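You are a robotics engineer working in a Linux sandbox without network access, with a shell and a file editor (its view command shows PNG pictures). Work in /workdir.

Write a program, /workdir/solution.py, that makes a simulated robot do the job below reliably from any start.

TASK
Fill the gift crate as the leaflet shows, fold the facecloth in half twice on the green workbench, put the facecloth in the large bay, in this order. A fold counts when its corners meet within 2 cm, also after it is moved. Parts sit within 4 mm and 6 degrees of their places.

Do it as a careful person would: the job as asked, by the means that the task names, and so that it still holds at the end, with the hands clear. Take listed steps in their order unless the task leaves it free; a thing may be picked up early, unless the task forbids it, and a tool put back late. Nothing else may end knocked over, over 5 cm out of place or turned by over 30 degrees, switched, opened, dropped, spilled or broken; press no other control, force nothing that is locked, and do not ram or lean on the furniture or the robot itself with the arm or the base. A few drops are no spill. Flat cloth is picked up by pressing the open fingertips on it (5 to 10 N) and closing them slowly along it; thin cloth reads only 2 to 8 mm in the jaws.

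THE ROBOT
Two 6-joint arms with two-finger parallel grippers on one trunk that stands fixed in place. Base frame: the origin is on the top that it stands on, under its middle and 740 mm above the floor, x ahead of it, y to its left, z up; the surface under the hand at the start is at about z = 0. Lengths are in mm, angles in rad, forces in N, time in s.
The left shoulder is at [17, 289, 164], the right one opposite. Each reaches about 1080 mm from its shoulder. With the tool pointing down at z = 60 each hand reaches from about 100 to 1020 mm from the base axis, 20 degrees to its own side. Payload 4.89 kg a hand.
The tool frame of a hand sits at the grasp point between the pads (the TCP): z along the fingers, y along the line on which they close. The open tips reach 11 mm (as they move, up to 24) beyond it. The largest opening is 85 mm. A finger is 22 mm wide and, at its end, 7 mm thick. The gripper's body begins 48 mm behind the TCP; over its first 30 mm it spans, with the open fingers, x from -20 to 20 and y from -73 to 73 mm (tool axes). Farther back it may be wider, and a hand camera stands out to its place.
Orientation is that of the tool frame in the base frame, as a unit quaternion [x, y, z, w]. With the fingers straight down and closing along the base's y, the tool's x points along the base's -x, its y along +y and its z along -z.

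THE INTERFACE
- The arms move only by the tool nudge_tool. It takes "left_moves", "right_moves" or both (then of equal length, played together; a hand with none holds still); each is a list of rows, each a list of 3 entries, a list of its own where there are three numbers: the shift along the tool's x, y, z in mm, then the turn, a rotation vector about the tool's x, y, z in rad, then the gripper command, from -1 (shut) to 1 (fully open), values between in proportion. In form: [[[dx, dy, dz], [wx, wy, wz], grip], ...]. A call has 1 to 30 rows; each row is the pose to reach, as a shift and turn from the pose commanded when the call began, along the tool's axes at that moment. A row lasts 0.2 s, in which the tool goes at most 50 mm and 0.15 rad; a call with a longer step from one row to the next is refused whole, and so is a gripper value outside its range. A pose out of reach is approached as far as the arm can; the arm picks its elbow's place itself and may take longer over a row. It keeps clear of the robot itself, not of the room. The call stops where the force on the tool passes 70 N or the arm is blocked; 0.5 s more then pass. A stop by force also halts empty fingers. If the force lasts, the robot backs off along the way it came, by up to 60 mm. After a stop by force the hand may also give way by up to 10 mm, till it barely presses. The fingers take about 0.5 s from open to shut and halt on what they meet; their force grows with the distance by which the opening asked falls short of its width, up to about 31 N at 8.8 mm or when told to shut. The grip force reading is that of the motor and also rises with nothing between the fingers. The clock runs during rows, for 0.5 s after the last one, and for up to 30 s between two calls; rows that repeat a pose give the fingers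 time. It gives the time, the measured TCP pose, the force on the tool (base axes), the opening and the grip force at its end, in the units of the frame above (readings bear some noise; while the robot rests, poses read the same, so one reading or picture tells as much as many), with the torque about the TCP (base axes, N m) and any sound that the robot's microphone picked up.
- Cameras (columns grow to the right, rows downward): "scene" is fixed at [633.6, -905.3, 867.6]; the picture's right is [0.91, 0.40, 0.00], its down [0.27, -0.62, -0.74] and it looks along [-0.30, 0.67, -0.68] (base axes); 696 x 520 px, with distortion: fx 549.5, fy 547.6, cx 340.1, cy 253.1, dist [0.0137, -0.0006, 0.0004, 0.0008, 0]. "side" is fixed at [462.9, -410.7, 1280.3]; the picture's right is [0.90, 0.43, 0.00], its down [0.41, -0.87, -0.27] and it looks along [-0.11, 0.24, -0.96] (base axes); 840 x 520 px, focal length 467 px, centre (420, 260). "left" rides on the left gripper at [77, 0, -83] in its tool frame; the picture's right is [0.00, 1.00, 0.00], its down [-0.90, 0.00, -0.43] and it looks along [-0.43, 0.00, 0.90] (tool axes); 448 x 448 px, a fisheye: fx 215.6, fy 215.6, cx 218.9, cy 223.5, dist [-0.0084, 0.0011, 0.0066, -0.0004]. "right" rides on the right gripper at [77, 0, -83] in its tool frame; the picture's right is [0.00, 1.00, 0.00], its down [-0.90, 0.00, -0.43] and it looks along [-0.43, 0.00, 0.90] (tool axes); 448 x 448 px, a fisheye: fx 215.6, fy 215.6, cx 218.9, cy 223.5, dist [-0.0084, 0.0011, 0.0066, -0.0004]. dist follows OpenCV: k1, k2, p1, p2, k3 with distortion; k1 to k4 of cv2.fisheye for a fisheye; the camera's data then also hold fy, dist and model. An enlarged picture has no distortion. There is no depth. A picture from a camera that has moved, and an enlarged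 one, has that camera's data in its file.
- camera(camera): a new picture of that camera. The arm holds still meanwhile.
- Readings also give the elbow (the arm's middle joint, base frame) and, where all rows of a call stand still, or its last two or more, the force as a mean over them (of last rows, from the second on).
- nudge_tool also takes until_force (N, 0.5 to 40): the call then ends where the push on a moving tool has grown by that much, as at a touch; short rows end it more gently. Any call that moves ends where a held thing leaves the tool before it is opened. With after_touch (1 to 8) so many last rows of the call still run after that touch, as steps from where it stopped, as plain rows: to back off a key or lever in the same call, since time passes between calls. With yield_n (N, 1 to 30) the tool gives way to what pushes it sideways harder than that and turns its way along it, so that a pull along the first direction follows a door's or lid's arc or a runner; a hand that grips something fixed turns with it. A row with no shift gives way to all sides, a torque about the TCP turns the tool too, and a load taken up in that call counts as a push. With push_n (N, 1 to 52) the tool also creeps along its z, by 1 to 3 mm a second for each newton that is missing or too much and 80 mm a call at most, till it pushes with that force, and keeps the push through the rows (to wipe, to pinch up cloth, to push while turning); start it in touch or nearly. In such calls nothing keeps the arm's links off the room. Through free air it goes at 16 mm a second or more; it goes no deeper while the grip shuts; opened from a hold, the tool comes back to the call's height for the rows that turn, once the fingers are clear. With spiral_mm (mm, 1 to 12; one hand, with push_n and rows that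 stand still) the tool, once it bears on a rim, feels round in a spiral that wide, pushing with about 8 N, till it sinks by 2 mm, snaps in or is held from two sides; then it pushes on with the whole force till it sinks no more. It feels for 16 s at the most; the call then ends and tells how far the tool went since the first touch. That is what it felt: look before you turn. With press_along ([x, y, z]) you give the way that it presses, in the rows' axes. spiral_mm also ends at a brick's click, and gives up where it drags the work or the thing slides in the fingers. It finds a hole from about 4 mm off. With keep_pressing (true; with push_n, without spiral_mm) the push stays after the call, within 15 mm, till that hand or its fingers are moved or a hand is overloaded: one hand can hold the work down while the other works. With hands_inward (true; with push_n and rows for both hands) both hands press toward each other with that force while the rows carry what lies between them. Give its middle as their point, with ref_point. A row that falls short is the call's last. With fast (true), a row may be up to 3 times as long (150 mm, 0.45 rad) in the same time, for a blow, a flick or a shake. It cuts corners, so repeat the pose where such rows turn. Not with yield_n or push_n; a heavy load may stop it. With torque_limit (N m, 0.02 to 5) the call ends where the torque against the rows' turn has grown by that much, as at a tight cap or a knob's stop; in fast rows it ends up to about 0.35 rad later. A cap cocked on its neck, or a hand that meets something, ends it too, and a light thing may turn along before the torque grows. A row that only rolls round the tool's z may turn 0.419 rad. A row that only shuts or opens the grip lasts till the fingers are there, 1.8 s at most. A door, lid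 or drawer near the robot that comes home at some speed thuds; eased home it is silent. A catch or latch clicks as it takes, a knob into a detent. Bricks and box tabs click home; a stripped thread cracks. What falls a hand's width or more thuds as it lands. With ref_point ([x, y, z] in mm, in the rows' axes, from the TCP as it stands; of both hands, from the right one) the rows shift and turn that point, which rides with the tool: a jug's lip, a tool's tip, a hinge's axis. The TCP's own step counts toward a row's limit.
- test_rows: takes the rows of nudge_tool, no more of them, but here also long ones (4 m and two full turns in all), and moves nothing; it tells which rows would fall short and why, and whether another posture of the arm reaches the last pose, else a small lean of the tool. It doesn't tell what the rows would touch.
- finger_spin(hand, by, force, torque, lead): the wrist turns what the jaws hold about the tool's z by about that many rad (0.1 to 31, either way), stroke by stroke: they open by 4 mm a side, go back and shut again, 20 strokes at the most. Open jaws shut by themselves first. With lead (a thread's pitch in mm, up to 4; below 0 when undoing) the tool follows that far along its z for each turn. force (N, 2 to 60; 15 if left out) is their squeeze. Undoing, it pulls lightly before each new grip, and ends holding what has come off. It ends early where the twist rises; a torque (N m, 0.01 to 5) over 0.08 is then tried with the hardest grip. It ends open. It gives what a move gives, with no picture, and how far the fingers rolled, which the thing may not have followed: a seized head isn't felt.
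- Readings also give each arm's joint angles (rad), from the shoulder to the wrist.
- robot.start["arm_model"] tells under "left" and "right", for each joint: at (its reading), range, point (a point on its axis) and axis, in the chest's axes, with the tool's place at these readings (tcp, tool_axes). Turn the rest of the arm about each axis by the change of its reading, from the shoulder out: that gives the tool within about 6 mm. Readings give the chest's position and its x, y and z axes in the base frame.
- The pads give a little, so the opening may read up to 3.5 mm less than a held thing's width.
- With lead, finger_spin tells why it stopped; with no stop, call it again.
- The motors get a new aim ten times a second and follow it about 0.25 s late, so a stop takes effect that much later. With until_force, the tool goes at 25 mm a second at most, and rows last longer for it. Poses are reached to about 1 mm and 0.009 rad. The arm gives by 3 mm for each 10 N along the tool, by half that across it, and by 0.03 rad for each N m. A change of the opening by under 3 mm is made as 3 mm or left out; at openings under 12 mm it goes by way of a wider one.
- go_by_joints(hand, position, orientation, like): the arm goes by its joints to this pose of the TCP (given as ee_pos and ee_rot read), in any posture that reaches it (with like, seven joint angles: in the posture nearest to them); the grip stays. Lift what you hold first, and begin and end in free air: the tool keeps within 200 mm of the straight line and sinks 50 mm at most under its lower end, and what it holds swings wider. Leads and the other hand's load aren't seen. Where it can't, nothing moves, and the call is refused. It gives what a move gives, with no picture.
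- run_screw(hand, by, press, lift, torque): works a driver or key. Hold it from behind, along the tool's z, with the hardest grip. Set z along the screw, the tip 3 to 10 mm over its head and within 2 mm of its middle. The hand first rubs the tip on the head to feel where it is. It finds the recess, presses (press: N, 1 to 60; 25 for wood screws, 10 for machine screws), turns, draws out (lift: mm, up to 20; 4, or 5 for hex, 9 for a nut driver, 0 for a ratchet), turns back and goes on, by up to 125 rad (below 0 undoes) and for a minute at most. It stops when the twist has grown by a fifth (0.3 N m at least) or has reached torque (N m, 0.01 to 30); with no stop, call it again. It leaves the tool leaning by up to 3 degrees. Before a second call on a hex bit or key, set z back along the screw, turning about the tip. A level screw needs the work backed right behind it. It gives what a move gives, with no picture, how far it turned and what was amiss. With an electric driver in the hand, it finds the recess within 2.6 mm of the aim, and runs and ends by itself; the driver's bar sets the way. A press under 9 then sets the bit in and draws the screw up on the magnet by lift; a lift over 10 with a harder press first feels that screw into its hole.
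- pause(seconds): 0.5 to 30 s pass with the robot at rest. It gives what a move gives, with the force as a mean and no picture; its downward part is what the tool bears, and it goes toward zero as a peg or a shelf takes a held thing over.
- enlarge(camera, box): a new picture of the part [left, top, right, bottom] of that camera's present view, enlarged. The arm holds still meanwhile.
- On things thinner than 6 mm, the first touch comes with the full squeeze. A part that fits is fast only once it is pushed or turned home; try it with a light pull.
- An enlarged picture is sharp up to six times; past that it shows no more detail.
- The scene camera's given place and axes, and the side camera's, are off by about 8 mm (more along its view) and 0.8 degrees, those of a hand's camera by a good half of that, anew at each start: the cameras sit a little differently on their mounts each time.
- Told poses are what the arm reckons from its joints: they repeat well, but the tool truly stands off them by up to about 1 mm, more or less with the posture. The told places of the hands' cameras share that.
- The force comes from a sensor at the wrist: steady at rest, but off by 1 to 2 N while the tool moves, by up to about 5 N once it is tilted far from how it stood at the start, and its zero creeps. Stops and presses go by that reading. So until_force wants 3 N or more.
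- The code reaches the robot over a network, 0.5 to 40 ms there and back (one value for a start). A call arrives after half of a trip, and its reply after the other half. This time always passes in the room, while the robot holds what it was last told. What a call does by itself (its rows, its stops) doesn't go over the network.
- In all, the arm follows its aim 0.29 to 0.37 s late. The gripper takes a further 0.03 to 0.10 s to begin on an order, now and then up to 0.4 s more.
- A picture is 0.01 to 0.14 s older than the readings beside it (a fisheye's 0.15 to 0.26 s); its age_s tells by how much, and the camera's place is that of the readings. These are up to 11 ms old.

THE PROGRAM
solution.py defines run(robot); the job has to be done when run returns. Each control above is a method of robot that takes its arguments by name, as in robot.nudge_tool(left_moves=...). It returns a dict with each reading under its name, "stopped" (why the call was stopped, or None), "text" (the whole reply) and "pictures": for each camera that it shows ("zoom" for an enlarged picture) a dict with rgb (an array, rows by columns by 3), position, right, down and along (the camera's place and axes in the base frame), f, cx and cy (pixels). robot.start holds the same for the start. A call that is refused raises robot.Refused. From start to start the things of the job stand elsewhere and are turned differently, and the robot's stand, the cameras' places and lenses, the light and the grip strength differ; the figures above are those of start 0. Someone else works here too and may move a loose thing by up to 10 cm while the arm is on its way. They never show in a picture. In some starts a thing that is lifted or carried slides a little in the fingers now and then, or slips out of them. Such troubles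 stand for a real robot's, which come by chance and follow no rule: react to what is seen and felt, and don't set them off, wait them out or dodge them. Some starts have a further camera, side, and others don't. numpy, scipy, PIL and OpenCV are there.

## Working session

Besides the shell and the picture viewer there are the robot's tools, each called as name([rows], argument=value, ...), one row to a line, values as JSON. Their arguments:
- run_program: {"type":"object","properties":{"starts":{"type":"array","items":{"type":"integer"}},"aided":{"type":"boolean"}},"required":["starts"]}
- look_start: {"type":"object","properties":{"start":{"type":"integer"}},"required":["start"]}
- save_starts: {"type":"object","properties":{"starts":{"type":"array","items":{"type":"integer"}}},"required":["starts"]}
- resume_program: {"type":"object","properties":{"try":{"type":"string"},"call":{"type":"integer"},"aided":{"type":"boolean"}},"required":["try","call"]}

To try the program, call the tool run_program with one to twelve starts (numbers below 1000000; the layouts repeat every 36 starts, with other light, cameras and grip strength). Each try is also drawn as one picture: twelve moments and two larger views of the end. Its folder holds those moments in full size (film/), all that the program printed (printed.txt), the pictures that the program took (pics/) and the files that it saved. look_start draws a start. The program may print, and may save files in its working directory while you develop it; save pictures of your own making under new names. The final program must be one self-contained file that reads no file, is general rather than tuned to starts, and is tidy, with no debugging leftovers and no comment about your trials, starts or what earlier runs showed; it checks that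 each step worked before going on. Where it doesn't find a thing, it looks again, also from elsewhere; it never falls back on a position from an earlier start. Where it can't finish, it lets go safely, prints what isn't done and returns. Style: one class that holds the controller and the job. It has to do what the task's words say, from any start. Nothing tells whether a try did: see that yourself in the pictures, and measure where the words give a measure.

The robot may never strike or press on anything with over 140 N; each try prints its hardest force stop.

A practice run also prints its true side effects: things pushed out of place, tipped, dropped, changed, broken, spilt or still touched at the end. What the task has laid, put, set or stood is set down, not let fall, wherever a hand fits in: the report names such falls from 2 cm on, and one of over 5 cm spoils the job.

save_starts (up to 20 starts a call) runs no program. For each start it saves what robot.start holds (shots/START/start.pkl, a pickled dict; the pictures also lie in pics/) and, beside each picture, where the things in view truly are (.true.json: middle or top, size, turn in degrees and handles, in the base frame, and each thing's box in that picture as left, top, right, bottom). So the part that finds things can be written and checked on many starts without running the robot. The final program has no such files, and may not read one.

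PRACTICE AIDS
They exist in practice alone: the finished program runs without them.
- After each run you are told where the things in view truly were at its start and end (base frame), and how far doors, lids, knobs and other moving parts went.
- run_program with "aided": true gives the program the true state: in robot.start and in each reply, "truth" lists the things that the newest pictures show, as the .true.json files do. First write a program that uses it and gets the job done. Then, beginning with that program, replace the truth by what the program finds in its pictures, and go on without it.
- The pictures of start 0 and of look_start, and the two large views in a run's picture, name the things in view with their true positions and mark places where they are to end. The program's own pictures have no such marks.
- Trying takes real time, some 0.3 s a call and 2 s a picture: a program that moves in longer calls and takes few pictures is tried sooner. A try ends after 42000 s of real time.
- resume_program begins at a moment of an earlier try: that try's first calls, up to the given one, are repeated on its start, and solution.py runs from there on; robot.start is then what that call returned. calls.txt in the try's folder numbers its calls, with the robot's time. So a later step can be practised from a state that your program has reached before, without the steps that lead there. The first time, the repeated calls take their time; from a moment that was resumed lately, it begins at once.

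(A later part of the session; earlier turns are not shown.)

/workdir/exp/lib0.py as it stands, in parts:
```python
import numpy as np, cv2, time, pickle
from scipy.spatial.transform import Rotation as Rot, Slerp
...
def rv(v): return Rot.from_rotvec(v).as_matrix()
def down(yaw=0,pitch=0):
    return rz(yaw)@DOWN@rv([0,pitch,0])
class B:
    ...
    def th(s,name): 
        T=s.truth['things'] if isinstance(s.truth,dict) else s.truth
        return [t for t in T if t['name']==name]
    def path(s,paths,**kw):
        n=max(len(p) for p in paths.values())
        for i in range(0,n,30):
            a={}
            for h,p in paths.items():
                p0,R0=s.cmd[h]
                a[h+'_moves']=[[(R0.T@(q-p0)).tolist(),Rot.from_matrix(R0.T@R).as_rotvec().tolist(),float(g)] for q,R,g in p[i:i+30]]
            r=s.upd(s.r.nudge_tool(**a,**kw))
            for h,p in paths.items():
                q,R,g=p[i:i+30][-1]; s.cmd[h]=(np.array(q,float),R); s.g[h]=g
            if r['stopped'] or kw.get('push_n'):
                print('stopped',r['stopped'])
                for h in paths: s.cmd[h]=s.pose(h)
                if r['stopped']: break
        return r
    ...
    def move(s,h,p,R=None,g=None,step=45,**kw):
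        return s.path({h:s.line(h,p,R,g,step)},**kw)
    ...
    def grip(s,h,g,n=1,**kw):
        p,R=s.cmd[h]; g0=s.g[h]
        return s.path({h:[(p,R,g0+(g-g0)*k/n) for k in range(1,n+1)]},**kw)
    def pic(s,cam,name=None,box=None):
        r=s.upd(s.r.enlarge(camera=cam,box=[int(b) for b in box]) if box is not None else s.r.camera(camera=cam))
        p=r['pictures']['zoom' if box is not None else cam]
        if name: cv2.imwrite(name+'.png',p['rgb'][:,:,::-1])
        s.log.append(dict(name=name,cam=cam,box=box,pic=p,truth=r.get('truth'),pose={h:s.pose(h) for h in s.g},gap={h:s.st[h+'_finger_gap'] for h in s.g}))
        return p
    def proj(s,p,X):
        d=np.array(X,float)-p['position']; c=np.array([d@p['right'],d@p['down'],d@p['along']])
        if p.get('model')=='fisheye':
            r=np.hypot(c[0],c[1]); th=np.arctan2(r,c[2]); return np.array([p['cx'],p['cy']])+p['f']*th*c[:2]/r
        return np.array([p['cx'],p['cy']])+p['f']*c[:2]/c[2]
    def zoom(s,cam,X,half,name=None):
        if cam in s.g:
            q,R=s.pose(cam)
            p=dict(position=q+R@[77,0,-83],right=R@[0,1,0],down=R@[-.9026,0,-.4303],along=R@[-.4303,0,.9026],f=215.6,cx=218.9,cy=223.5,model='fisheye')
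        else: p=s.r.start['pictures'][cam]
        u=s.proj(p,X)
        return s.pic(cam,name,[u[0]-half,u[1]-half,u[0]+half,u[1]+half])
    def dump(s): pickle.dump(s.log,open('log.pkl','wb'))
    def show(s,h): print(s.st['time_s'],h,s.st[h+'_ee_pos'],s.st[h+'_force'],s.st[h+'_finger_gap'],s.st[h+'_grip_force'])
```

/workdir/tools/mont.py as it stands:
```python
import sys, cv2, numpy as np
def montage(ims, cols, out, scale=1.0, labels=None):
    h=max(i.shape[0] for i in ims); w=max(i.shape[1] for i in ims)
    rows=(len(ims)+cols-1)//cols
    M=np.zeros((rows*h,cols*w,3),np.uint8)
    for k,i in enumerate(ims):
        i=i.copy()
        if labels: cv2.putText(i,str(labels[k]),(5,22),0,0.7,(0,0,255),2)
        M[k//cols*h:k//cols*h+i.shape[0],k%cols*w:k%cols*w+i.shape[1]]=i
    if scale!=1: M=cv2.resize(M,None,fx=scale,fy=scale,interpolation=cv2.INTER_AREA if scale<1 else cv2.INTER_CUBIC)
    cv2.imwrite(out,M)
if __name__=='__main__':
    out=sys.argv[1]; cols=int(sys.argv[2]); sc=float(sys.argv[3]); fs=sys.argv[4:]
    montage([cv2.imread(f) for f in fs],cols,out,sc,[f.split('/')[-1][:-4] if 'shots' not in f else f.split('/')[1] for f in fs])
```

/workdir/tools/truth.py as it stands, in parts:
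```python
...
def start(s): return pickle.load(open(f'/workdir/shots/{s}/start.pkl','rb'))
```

View /workdir/view/a.png

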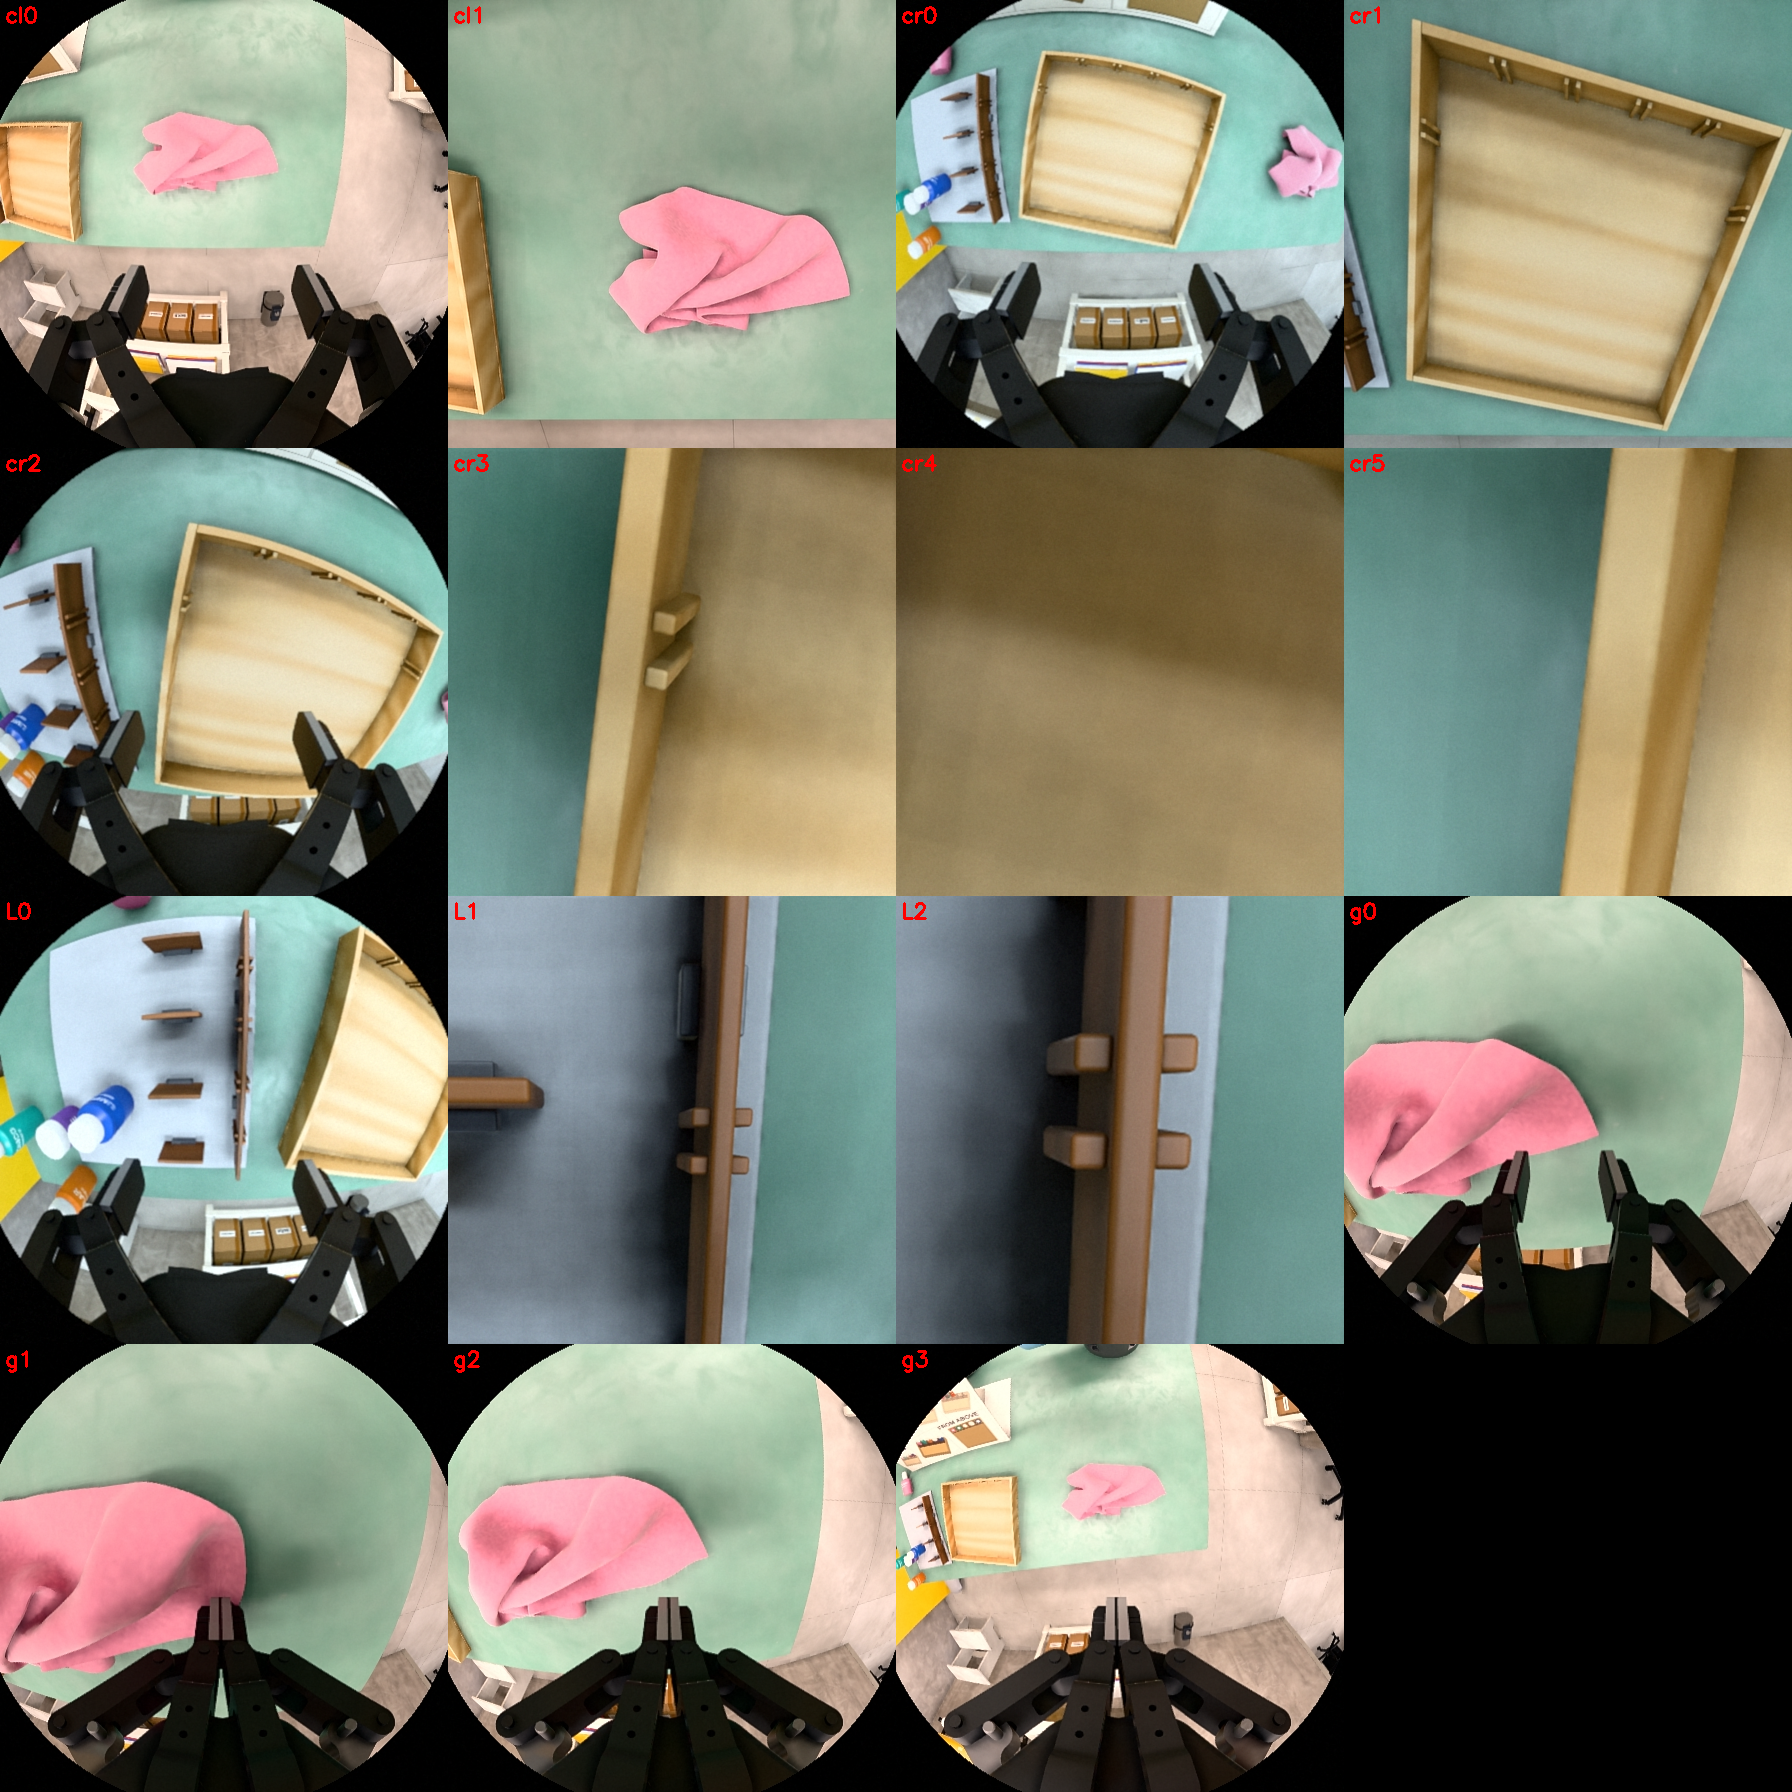

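```bash
cd /workdir; cat >> exp/lib0.py <<'E'
    def cloth(s,cam='scene',name=None):
        s.pic(cam,name)
        t=s.th('facecloth')
        if not t: print('no cloth'); return None
        t=t[0]; print(name,'cloth',t['own_corners'],t['lies_open'],t['top_z'],{k:v for k,v in t.items() if k not in('name','centre','corners','own_corners','lies_open','top_z','box')})
        return np.array(t['own_corners'])
    def pinch(s,h,xy,yaw,gap,push=7,n=10,z0=70,R=None):
        R=down(yaw) if R is None else R
        s.move(h,[xy[0],xy[1],z0],R,gap/42.5-1)
        s.move(h,[xy[0],xy[1],40])
        s.move(h,[xy[0],xy[1],0],until_force=4); s.show(h)
        s.grip(h,-1,n,push_n=push); s.show(h)
    def nyaw(s,a,ref=0,per=np.pi): return ref+(a-ref+per/2)%per-per/2
E
cat > exp/e2.py <<'E'
def run(robot):
    b=B(robot)
    t=b.th('facecloth')[0]; cl=np.array(t['centre'])
    k=np.array(max(t['own_corners'],key=lambda q:q[1]))
    d=cl-k; d[2]=0; d/=np.linalg.norm(d)
    g=k+d*40
    yaw=b.nyaw(np.arctan2(d[1],d[0]),0)
    b.move('left',[g[0],g[1],200],down(yaw))
    b.pinch('left',g,yaw,60)
    b.pic('left','g1')
    b.move('left',[g[0],g[1],100],step=20); b.cloth('left','g2'); b.show('left')
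    b.move('left',[500,cl[1],450],down(0),step=25); b.cloth('left','g3'); b.show('left')
    b.move('right',[450,-150,330],rv([1.3,0,0])@down(np.pi/2)); b.cloth('right','g4')
    p=robot.start['pictures']['scene']
    b.zoom('scene',[500,cl[1],250],150,'g5')
    b.zoom('side',[500,cl[1],250],150,'g6')
    # lay down while dragging
    y=cl[1]
    b.move('left',[620,y,380],step=25)
    b.move('left',[620,y,330],step=25); b.zoom('scene',[500,cl[1],150],150,'g7')
    b.move('left',[330,y,40],step=15); b.zoom('scene',[500,cl[1],50],150,'g8')
    b.move('left',[280,y,35],step=15)
    b.grip('left',0,2)
    b.move('left',[280,y,100]);b.move('left',[520,y,350]); b.cloth('left','g9'); b.zoom('left',[480,y,0],110,'g10')
    b.dump()
E
cat exp/lib0.py exp/e2.py > solution.py
```

```text
(no output)
```

run_program(starts=[2,9], aided=true)

```text
start 2: the program crashed; ended at 23 s after 14 calls; force stops 0; side effects: face cloth is still touched; picture: runs/005_start2/film.png
truly, at the start (base frame, mm): pine gift crate middle [516.0, -31.0, 20.0], turned 78.0 degrees; long divider middle [500.0, -233.0, 26.0], turned 180.0 degrees; short divider middle [599.0, -290.0, 26.0], turned 90.0 degrees; short divider middle [533.0, -290.0, 26.0], turned 90.0 degrees; short divider middle [467.0, -290.0, 26.0], turned 90.0 degrees; short divider middle [401.0, -290.0, 26.0], turned 90.0 degrees; pink serum bottle middle [299.0, -336.0, 19.0], turned 94.0 degrees; teal toner flask middle [572.0, -514.0, 48.0], turned 75.0 degrees; orange sun lotion bottle middle [667.0, -449.0, 43.0], turned 83.0 degrees; purple night cream jar middle [572.0, -428.0, 36.0], turned -107.0 degrees; blue cleanser bottle middle [550.0, -360.0, 47.0], turned -180.0 degrees; facecloth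 middle [513.0, 338.0, 25.0], its own corners [[485.0, 275.0, 6.0], [567.0, 337.0, 3.0], [532.0, 495.0, 3.0], [461.0, 271.0, 3.0]], 29% lying open; green workbench top [300.0, 30.0, 0.0], turned 90.0 degrees; large bay top [542.0, -37.0, 5.0], turned 78.0 degrees; board of gift parts middle [500.0, -330.0, 8.0], turned 90.0 degrees; gift set leaflet middle [189.0, -76.0, 133.0], turned 82.0 degrees
truly, at the end (base frame, mm): pine gift crate middle [516.0, -31.0, 20.0], turned 78.0 degrees; long divider middle [500.0, -233.0, 26.0], turned 180.0 degrees; short divider middle [599.0, -290.0, 26.0], turned 90.0 degrees; short divider middle [533.0, -290.0, 26.0], turned 90.0 degrees; short divider middle [467.0, -290.0, 26.0], turned 90.0 degrees; short divider middle [401.0, -290.0, 26.0], turned 90.0 degrees; pink serum bottle middle [299.0, -336.0, 19.0], turned 94.0 degrees; teal toner flask middle [572.0, -514.0, 48.0], turned 75.0 degrees; orange sun lotion bottle middle [667.0, -449.0, 43.0], turned 83.0 degrees; purple night cream jar middle [572.0, -428.0, 36.0], turned -107.0 degrees; blue cleanser bottle middle [550.0, -360.0, 47.0], turned -180.0 degrees; facecloth middle [476.0, 339.0, 253.0], its own corners [[433.0, 389.0, 62.0], [427.0, 273.0, 215.0], [534.0, 334.0, 426.0], [541.0, 287.0, 179.0]], 15% lying open; green workbench top [300.0, 30.0, 0.0], turned 90.0 degrees; large bay top [542.0, -37.0, 5.0], turned 78.0 degrees; gift set leaflet middle [210.0, -87.0, 133.0], turned 87.0 degrees; board of gift parts middle [500.0, -330.0, 8.0], turned 90.0 degrees
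stopped stopped in row 1 (left hand): the force on the tool changed by as much as was asked; the commanded pose now lies on the row's line, as far along as the tool got
6.8 left [527.4, 454.9, 22.4] [0.9, 0.2, 2.8] 60.4 0.3
stopped None
14.3 left [527.5, 455.6, 27.2] [-0.6, 0.5, 7.9] 7.6 6.6
g2 cloth [[485.0, 275.0, 6.0], [567.0, 337.0, 3.0], [537.0, 491.0, 82.0], [459.0, 274.0, 3.0]] 0.25 91.0 {}
15.9 left [527.2, 455.1, 97.2] [0.5, -0.2, -0.8] 7.2 4.2
g3 cloth [[451.0, 400.0, 61.0], [412.0, 321.0, 214.0], [534.0, 334.0, 426.0], [533.0, 269.0, 181.0]] 0.15 442.0 {}
19.6 left [499.4, 337.2, 447.2] [1.0, -0.1, 0.4] 6.8 3.4
g4 cloth [[428.0, 384.0, 62.0], [431.0, 272.0, 214.0], [534.0, 334.0, 426.0], [544.0, 286.0, 179.0]] 0.15 441.0 {}
Traceback (most recent call last):
  File "solution.py", line 98, in run
    b.zoom('side',[500,cl[1],250],150,'g6')
    ~~~~~~^^^^^^^^^^^^^^^^^^^^^^^^^^^^^^^^^
  File "solution.py", line 67, in zoom
    return s.pic(cam,name,[u[0]-half,u[1]-half,u[0]+half,u[1]+half])
           ~~~~~^^^^^^^^^^^^^^^^^^^^^^^^^^^^^^^^^^^^^^^^^^^^^^^^^^^^
  File "solution.py", line 51, in pic
    r=s.upd(s.r.enlarge(camera=cam,box=[int(b) for b in box]) if box is not None else s.r.camera(camera=cam))
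            ~~~~~~~~~~~^^^^^^^^^^^^^^^^^^^^^^^^^^^^^^^^^^^^^^
Refused: -36 is not a number from 0 to 520

start 9: the program crashed; ended at 24 s after 14 calls; force stops 0; side effects: face cloth is still touched; picture: runs/005_start9/film.png
truly, at the start (base frame, mm): pine gift crate middle [501.0, 2.0, 20.0], turned 93.0 degrees; long divider middle [485.0, -146.0, 13.0], turned 3.0 degrees; short divider middle [601.0, -235.0, 26.0], turned 91.0 degrees; short divider middle [535.0, -235.0, 26.0], turned 91.0 degrees; short divider middle [469.0, -236.0, 26.0], turned 91.0 degrees; short divider middle [403.0, -236.0, 26.0], turned 91.0 degrees; pink serum bottle middle [399.0, -454.0, 42.0], turned -111.0 degrees; teal toner flask middle [269.0, -316.0, 48.0], turned -173.0 degrees; orange sun lotion bottle middle [520.0, -465.0, 43.0], turned 135.0 degrees; purple night cream jar middle [630.0, -435.0, 28.0], turned 115.0 degrees; blue cleanser bottle middle [553.0, -305.0, 47.0], turned -179.0 degrees; facecloth middle [430.0, 373.0, 23.0], its own corners [[376.0, 327.0, 3.0], [478.0, 349.0, 3.0], [503.0, 503.0, 3.0], [316.0, 351.0, 3.0]], 32% lying open; green workbench top [300.0, 80.0, 0.0], turned 90.0 degrees; large bay top [528.0, 4.0, 5.0], turned 93.0 degrees; board of gift parts middle [502.0, -275.0, 8.0], turned 91.0 degrees; gift set leaflet middle [198.0, -50.0, 133.0], turned 93.0 degrees
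truly, at the end (base frame, mm): pine gift crate middle [501.0, 2.0, 20.0], turned 93.0 degrees; long divider middle [485.0, -146.0, 13.0], turned 3.0 degrees; short divider middle [601.0, -235.0, 26.0], turned 91.0 degrees; short divider middle [535.0, -235.0, 26.0], turned 91.0 degrees; short divider middle [469.0, -236.0, 26.0], turned 91.0 degrees; short divider middle [403.0, -236.0, 26.0], turned 91.0 degrees; pink serum bottle middle [399.0, -454.0, 42.0], turned -111.0 degrees; teal toner flask middle [269.0, -316.0, 48.0], turned -173.0 degrees; orange sun lotion bottle middle [520.0, -465.0, 43.0], turned 135.0 degrees; purple night cream jar middle [630.0, -435.0, 28.0], turned 115.0 degrees; blue cleanser bottle middle [553.0, -305.0, 47.0], turned -179.0 degrees; facecloth middle [476.0, 379.0, 258.0], its own corners [[461.0, 436.0, 67.0], [535.0, 313.0, 219.0], [537.0, 371.0, 424.0], [503.0, 335.0, 173.0]], 13% lying open; green workbench top [300.0, 80.0, 0.0], turned 90.0 degrees; large bay top [528.0, 4.0, 5.0], turned 93.0 degrees; board of gift parts middle [502.0, -275.0, 8.0], turned 91.0 degrees; gift set leaflet middle [198.0, -50.0, 133.0], turned 93.0 degrees
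stopped stopped in row 1 (left hand): the force on the tool changed by as much as was asked; the commanded pose now lies on the row's line, as far along as the tool got
6.2 left [484.1, 468.0, 22.1] [0.6, -0.3, 1.7] 60.3 0.6
stopped None
15.5 left [483.8, 468.5, 27.7] [0.4, 0.7, 6.6] 6.9 9.5
g2 cloth [[375.0, 327.0, 3.0], [478.0, 349.0, 3.0], [507.0, 496.0, 77.0], [315.0, 351.0, 3.0]] 0.29 92.0 {}
16.9 left [482.7, 467.5, 97.3] [0.3, 0.0, -1.3] 6.0 7.3
g3 cloth [[433.0, 448.0, 69.0], [449.0, 286.0, 221.0], [537.0, 371.0, 424.0], [526.0, 333.0, 176.0]] 0.15 440.0 {}
20.6 left [499.9, 375.0, 447.4] [0.0, 0.1, -1.2] 6.0 7.1
g4 cloth [[461.0, 436.0, 67.0], [535.0, 313.0, 219.0], [537.0, 371.0, 424.0], [502.0, 335.0, 173.0]] 0.13 441.0 {}
Traceback (most recent call last):
  File "solution.py", line 98, in run
    b.zoom('side',[500,cl[1],250],150,'g6')
    ~~~~~~^^^^^^^^^^^^^^^^^^^^^^^^^^^^^^^^^
  File "solution.py", line 67, in zoom
    return s.pic(cam,name,[u[0]-half,u[1]-half,u[0]+half,u[1]+half])
           ~~~~~^^^^^^^^^^^^^^^^^^^^^^^^^^^^^^^^^^^^^^^^^^^^^^^^^^^^
  File "solution.py", line 51, in pic
    r=s.upd(s.r.enlarge(camera=cam,box=[int(b) for b in box]) if box is not None else s.r.camera(camera=cam))
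            ~~~~~~~~~~~^^^^^^^^^^^^^^^^^^^^^^^^^^^^^^^^^^^^^^
Refused: -41 is not a number from 0 to 520
```

```bash
cd /workdir; ls -lad runs/*; for R in runs/005* runs/006*; do cat $R/printed.txt | cut -c1-250; done; python3 tools/mont.py view/a.png 5 0.6 runs/005*/g{1,2,3,4,5,6,7,8,9,10}.png runs/006*/g{1,2,3,4,5,6,7,8,9,10}.png
```

```text
drwxr-xr-x 4 agent agent 4096 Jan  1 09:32 runs/003_start6
drwxr-xr-x 4 agent agent 4096 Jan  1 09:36 runs/004_start2
drwxr-xr-x 4 agent agent 4096 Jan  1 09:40 runs/005_start2
drwxr-xr-x 4 agent agent 4096 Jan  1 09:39 runs/005_start9
stopped stopped in row 1 (left hand): the force on the tool changed by as much as was asked; the commanded pose now lies on the row's line, as far along as the tool got
6.8 left [527.4, 454.9, 22.4] [0.9, 0.2, 2.8] 60.4 0.3
stopped None
14.3 left [527.5, 455.6, 27.2] [-0.6, 0.5, 7.9] 7.6 6.6
g2 cloth [[485.0, 275.0, 6.0], [567.0, 337.0, 3.0], [537.0, 491.0, 82.0], [459.0, 274.0, 3.0]] 0.25 91.0 {}
15.9 left [527.2, 455.1, 97.2] [0.5, -0.2, -0.8] 7.2 4.2
g3 cloth [[451.0, 400.0, 61.0], [412.0, 321.0, 214.0], [534.0, 334.0, 426.0], [533.0, 269.0, 181.0]] 0.15 442.0 {}
19.6 left [499.4, 337.2, 447.2] [1.0, -0.1, 0.4] 6.8 3.4
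g4 cloth [[428.0, 384.0, 62.0], [431.0, 272.0, 214.0], [534.0, 334.0, 426.0], [544.0, 286.0, 179.0]] 0.15 441.0 {}
Traceback (most recent call last):
  File "solution.py", line 98, in run
    b.zoom('side',[500,cl[1],250],150,'g6')
    ~~~~~~^^^^^^^^^^^^^^^^^^^^^^^^^^^^^^^^^
  File "solution.py", line 67, in zoom
    return s.pic(cam,name,[u[0]-half,u[1]-half,u[0]+half,u[1]+half])
           ~~~~~^^^^^^^^^^^^^^^^^^^^^^^^^^^^^^^^^^^^^^^^^^^^^^^^^^^^
  File "solution.py", line 51, in pic
    r=s.upd(s.r.enlarge(camera=cam,box=[int(b) for b in box]) if box is not None else s.r.camera(camera=cam))
            ~~~~~~~~~~~^^^^^^^^^^^^^^^^^^^^^^^^^^^^^^^^^^^^^^
Refused: -36 is not a number from 0 to 520
stopped stopped in row 1 (left hand): the force on the tool changed by as much as was asked; the commanded pose now lies on the row's line, as far along as the tool got
6.2 left [484.1, 468.0, 22.1] [0.6, -0.3, 1.7] 60.3 0.6
stopped None
15.5 left [483.8, 468.5, 27.7] [0.4, 0.7, 6.6] 6.9 9.5
g2 cloth [[375.0, 327.0, 3.0], [478.0, 349.0, 3.0], [507.0, 496.0, 77.0], [315.0, 351.0, 3.0]] 0.29 92.0 {}
16.9 left [482.7, 467.5, 97.3] [0.3, 0.0, -1.3] 6.0 7.3
g3 cloth [[433.0, 448.0, 69.0], [449.0, 286.0, 221.0], [537.0, 371.0, 424.0], [526.0, 333.0, 176.0]] 0.15 440.0 {}
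20.6 left [499.9, 375.0, 447.4] [0.0, 0.1, -1.2] 6.0 7.1
g4 cloth [[461.0, 436.0, 67.0], [535.0, 313.0, 219.0], [537.0, 371.0, 424.0], [502.0, 335.0, 173.0]] 0.13 441.0 {}
Traceback (most recent call last):
  File "solution.py", line 98, in run
    b.zoom('side',[500,cl[1],250],150,'g6')
    ~~~~~~^^^^^^^^^^^^^^^^^^^^^^^^^^^^^^^^^
  File "solution.py", line 67, in zoom
    return s.pic(cam,name,[u[0]-half,u[1]-half,u[0]+half,u[1]+half])
           ~~~~~^^^^^^^^^^^^^^^^^^^^^^^^^^^^^^^^^^^^^^^^^^^^^^^^^^^^
  File "solution.py", line 51, in pic
    r=s.upd(s.r.enlarge(camera=cam,box=[int(b) for b in box]) if box is not None else s.r.camera(camera=cam))
            ~~~~~~~~~~~^^^^^^^^^^^^^^^^^^^^^^^^^^^^^^^^^^^^^^
Refused: -41 is not a number from 0 to 520cat: 'runs/006*/printed.txt': No such file or directory
[ WARN:0@0.048] global loadsave.cpp:275 findDecoder imread_('runs/005*/g6.png'): can't open/read file: check file path/integrity
[ WARN:0@0.048] global loadsave.cpp:275 findDecoder imread_('runs/005*/g7.png'): can't open/read file: check file path/integrity
[ WARN:0@0.048] global loadsave.cpp:275 findDecoder imread_('runs/005*/g8.png'): can't open/read file: check file path/integrity
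[ WARN:0@0.048] global loadsave.cpp:275 findDecoder imread_('runs/005*/g9.png'): can't open/read file: check file path/integrity
[ WARN:0@0.048] global loadsave.cpp:275 findDecoder imread_('runs/005*/g10.png'): can't open/read file: check file path/integrity
[ WARN:0@0.048] global loadsave.cpp:275 findDecoder imread_('runs/006*/g1.png'): can't open/read file: check file path/integrity
[ WARN:0@0.048] global loadsave.cpp:275 findDecoder imread_('runs/006*/g2.png'): can't open/read file: check file path/integrity
[ WARN:0@0.048] global loadsave.cpp:275 findDecoder imread_('runs/006*/g3.png'): can't open/read file: check file path/integrity
[ WARN:0@0.048] global loadsave.cpp:275 findDecoder imread_('runs/006*/g4.png'): can't open/read file: check file path/integrity
[ WARN:0@0.048] global loadsave.cpp:275 findDecoder imread_('runs/006*/g5.png'): can't open/read file: check file path/integrity
[ WARN:0@0.048] global loadsave.cpp:275 findDecoder imread_('runs/006*/g6.png'): can't open/read file: check file path/integrity
[ WARN:0@0.048] global loadsave.cpp:275 findDecoder imread_('runs/006*/g7.png'): can't open/read file: check file path/integrity
[ WARN:0@0.048] global loadsave.cpp:275 findDecoder imread_('runs/006*/g8.png'): can't open/read file: check file path/integrity
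[ WARN:0@0.048] global loadsave.cpp:275 findDecoder imread_('runs/006*/g9.png'): can't open/read file: check file path/integrity
[ WARN:0@0.048] global loadsave.cpp:275 findDecoder imread_('runs/006*/g10.png'): can't open/read file: check file path/integrity
Traceback (most recent call last):
  File "/workdir/tools/mont.py", line 14, in <module>
    montage([cv2.imread(f) for f in fs],cols,out,sc,[f.split('/')[-1][:-4] if 'shots' not in f else f.split('/')[1] for f in fs])
    ~~~~~~~^^^^^^^^^^^^^^^^^^^^^^^^^^^^^^^^^^^^^^^^^^^^^^^^^^^^^^^^^^^^^^^^^^^^^^^^^^^^^^^^^^^^^^^^^^^^^^^^^^^^^^^^^^^^^^^^^^^^^^
  File "/workdir/tools/mont.py", line 3, in montage
    h=max(i.shape[0] for i in ims); w=max(i.shape[1] for i in ims)
  File "/workdir/tools/mont.py", line 3, in <genexpr>
    h=max(i.shape[0] for i in ims); w=max(i.shape[1] for i in ims)
          ^^^^^^^
AttributeError: 'NoneType' object has no attribute 'shape'
```

```bash
cd /workdir; ls -l --time-style=full-iso runs/005*/{solution.py,g1.png,g5.png,film.png} | cut -c30-;  python3 tools/mont.py view/a.png 5 0.6 runs/005_start2/g{1,2,3,4,5}.png runs/005_start9/g{1,2,3,4,5}.png
```

```text
114 1970-01-01 00:00:00.000000000 +0000 runs/005_start2/film.png
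491 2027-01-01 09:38:29.989807438 +0000 runs/005_start2/g1.png
988 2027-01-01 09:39:09.505808882 +0000 runs/005_start2/g5.png
571 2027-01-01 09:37:48.353486793 +0000 runs/005_start2/solution.py
945 1970-01-01 00:00:00.000000000 +0000 runs/005_start9/film.png
840 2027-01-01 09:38:18.985807035 +0000 runs/005_start9/g1.png
211 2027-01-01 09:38:55.737808379 +0000 runs/005_start9/g5.png
571 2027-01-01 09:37:26.018407674 +0000 runs/005_start9/solution.py
```

View /workdir/view/a.png

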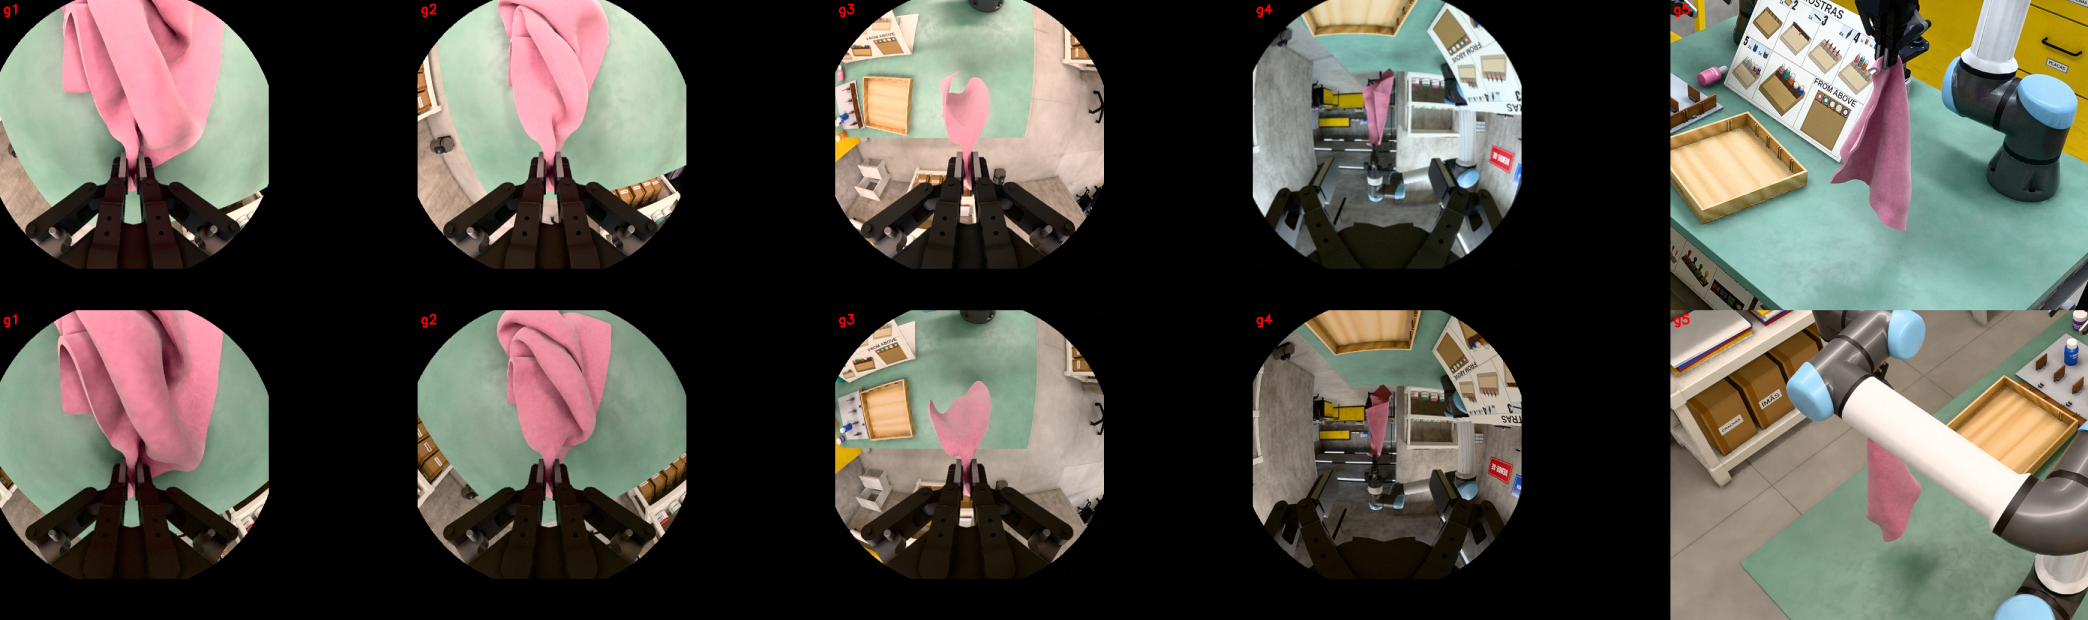

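```bash
cd /workdir; python3 - <<'E'
s=open('exp/lib0.py').read()
s=s.replace("import numpy as np, cv2, time, pickle","import numpy as np, cv2, time, pickle, builtins\n_f=open('log.txt','w')\ndef print(*a): builtins.print(*a,file=_f,flush=True)")
s=s.replace("return s.pic(cam,name,[u[0]-half,u[1]-half,u[0]+half,u[1]+half])","H,W=s.r.start['pictures'][cam]['rgb'].shape[:2]\n        return s.pic(cam,name,[max(0,u[0]-half),max(0,u[1]-half),min(W,u[0]+half),min(H,u[1]+half)])")
s=s.replace("print('stopped',r['stopped'])","r['stopped'] and 'as much as' not in r['stopped'] and print('stopped',r['stopped'])")
s+='''    def top(s,c,name):
        s.move('left',[c[0]+40,c[1],330],down(0,-0.3),1)
        p=s.zoom('left',[c[0],c[1],0],125,name)
        t=s.th('facecloth')[0]; print(name,s.st['time_s'],t['own_corners'],t['lies_open'],t['top_z'])
        K=np.array(t['own_corners']); im=p['rgb'][:,:,::-1].copy()
        for i,k in enumerate(K):
            u=s.proj(p,k).astype(int); cv2.circle(im,tuple(map(int,u)),4,(255,0,0),1); cv2.putText(im,str(i),(int(u[0])+5,int(u[1])),0,.5,(255,0,0),1)
        cv2.imwrite(name+'.png',im)
        return K,np.array(t['centre'])
'''
open('exp/lib0.py','w').write(s)
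E
cat > exp/e3.py <<'E'
def run(robot):
    b=B(robot)
    t=b.th('facecloth')[0]; cl=np.array(t['centre']); wb=b.th('green workbench')[0]['top']
    K=np.array(t['own_corners']); ia=K[:,1].argmax(); k=K[ia]
    d=cl-k; d[2]=0; d/=np.linalg.norm(d)
    g=k+d*35
    yaw=b.nyaw(np.arctan2(d[1],d[0]),-1)
    b.move('left',[g[0],g[1],200],down(yaw))
    b.pinch('left',g,yaw,55)
    b.move('left',[g[0],g[1],100],step=20)
    C=np.array([wb[0]+170,wb[1]+340,0.])
    mode=int(cl[0])%2
    print('mode',mode)
    # ridge runs along tool x; drag towards +y (mode 0) or -y (mode 1), cloth side is tool +x
    u=np.array([0,1,0.]) if mode==0 else np.array([0,-1,0.])
    b.move('left',C-u*170+[0,0,450],down(-np.pi/2+0*np.pi),step=25); b.cloth('left','g0')
    b.move('left',C-u*170+[0,0,385],step=20)
    b.move('left',C+u*130+[0,0,50],step=20)
    b.move('left',C+u*180+[0,0,35],step=15)
    b.grip('left',0.3,2)
    b.move('left',C+u*180+[0,0,100])
    K,c=b.top(C,'g1')
    for it,j in enumerate([1,3,2,0,1]):
        i=(ia+j)%4
        # ideal square from A and opposite corner
        A=K[ia,:2]; O=K[(ia+2)%4,:2]; m=(A+O)/2; e=(A-m)/np.linalg.norm(A-m); n=np.array([-e[1],e[0]])
        sgn=np.sign((K[(ia+1)%4,:2]-K[(ia+3)%4,:2])@n)
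        h=205
        T={0:m+e*h,2:m-e*h,1:m+n*h*sgn,3:m-n*h*sgn}[j]
        k=K[i,:2]; o=(T-m)/h
        d=c[:2]-k; d/=np.linalg.norm(d)
        inner=np.linalg.norm(k-T)>110
        if inner: d=o
        g=k+d*(25 if inner else 35)
        yaw=b.nyaw(np.arctan2(d[1],d[0]),0)
        b.move('left',[g[0],g[1],150],down(yaw))
        b.pinch('left',g,yaw,50)
        b.move('left',[g[0],g[1],70],step=15)
        q=T-o*25
        b.move('left',[q[0],q[1],50],down(b.nyaw(np.arctan2(o[1],o[0]),yaw)),step=15)
        b.move('left',[q[0],q[1],32],step=15); b.show('left')
        b.grip('left',0.3,2)
        b.move('left',[q[0],q[1],100])
        K,c=b.top(C,'g%d'%(it+2))
    b.dump()
E
cat exp/lib0.py exp/e3.py > solution.py
```

```text
(no output)
```

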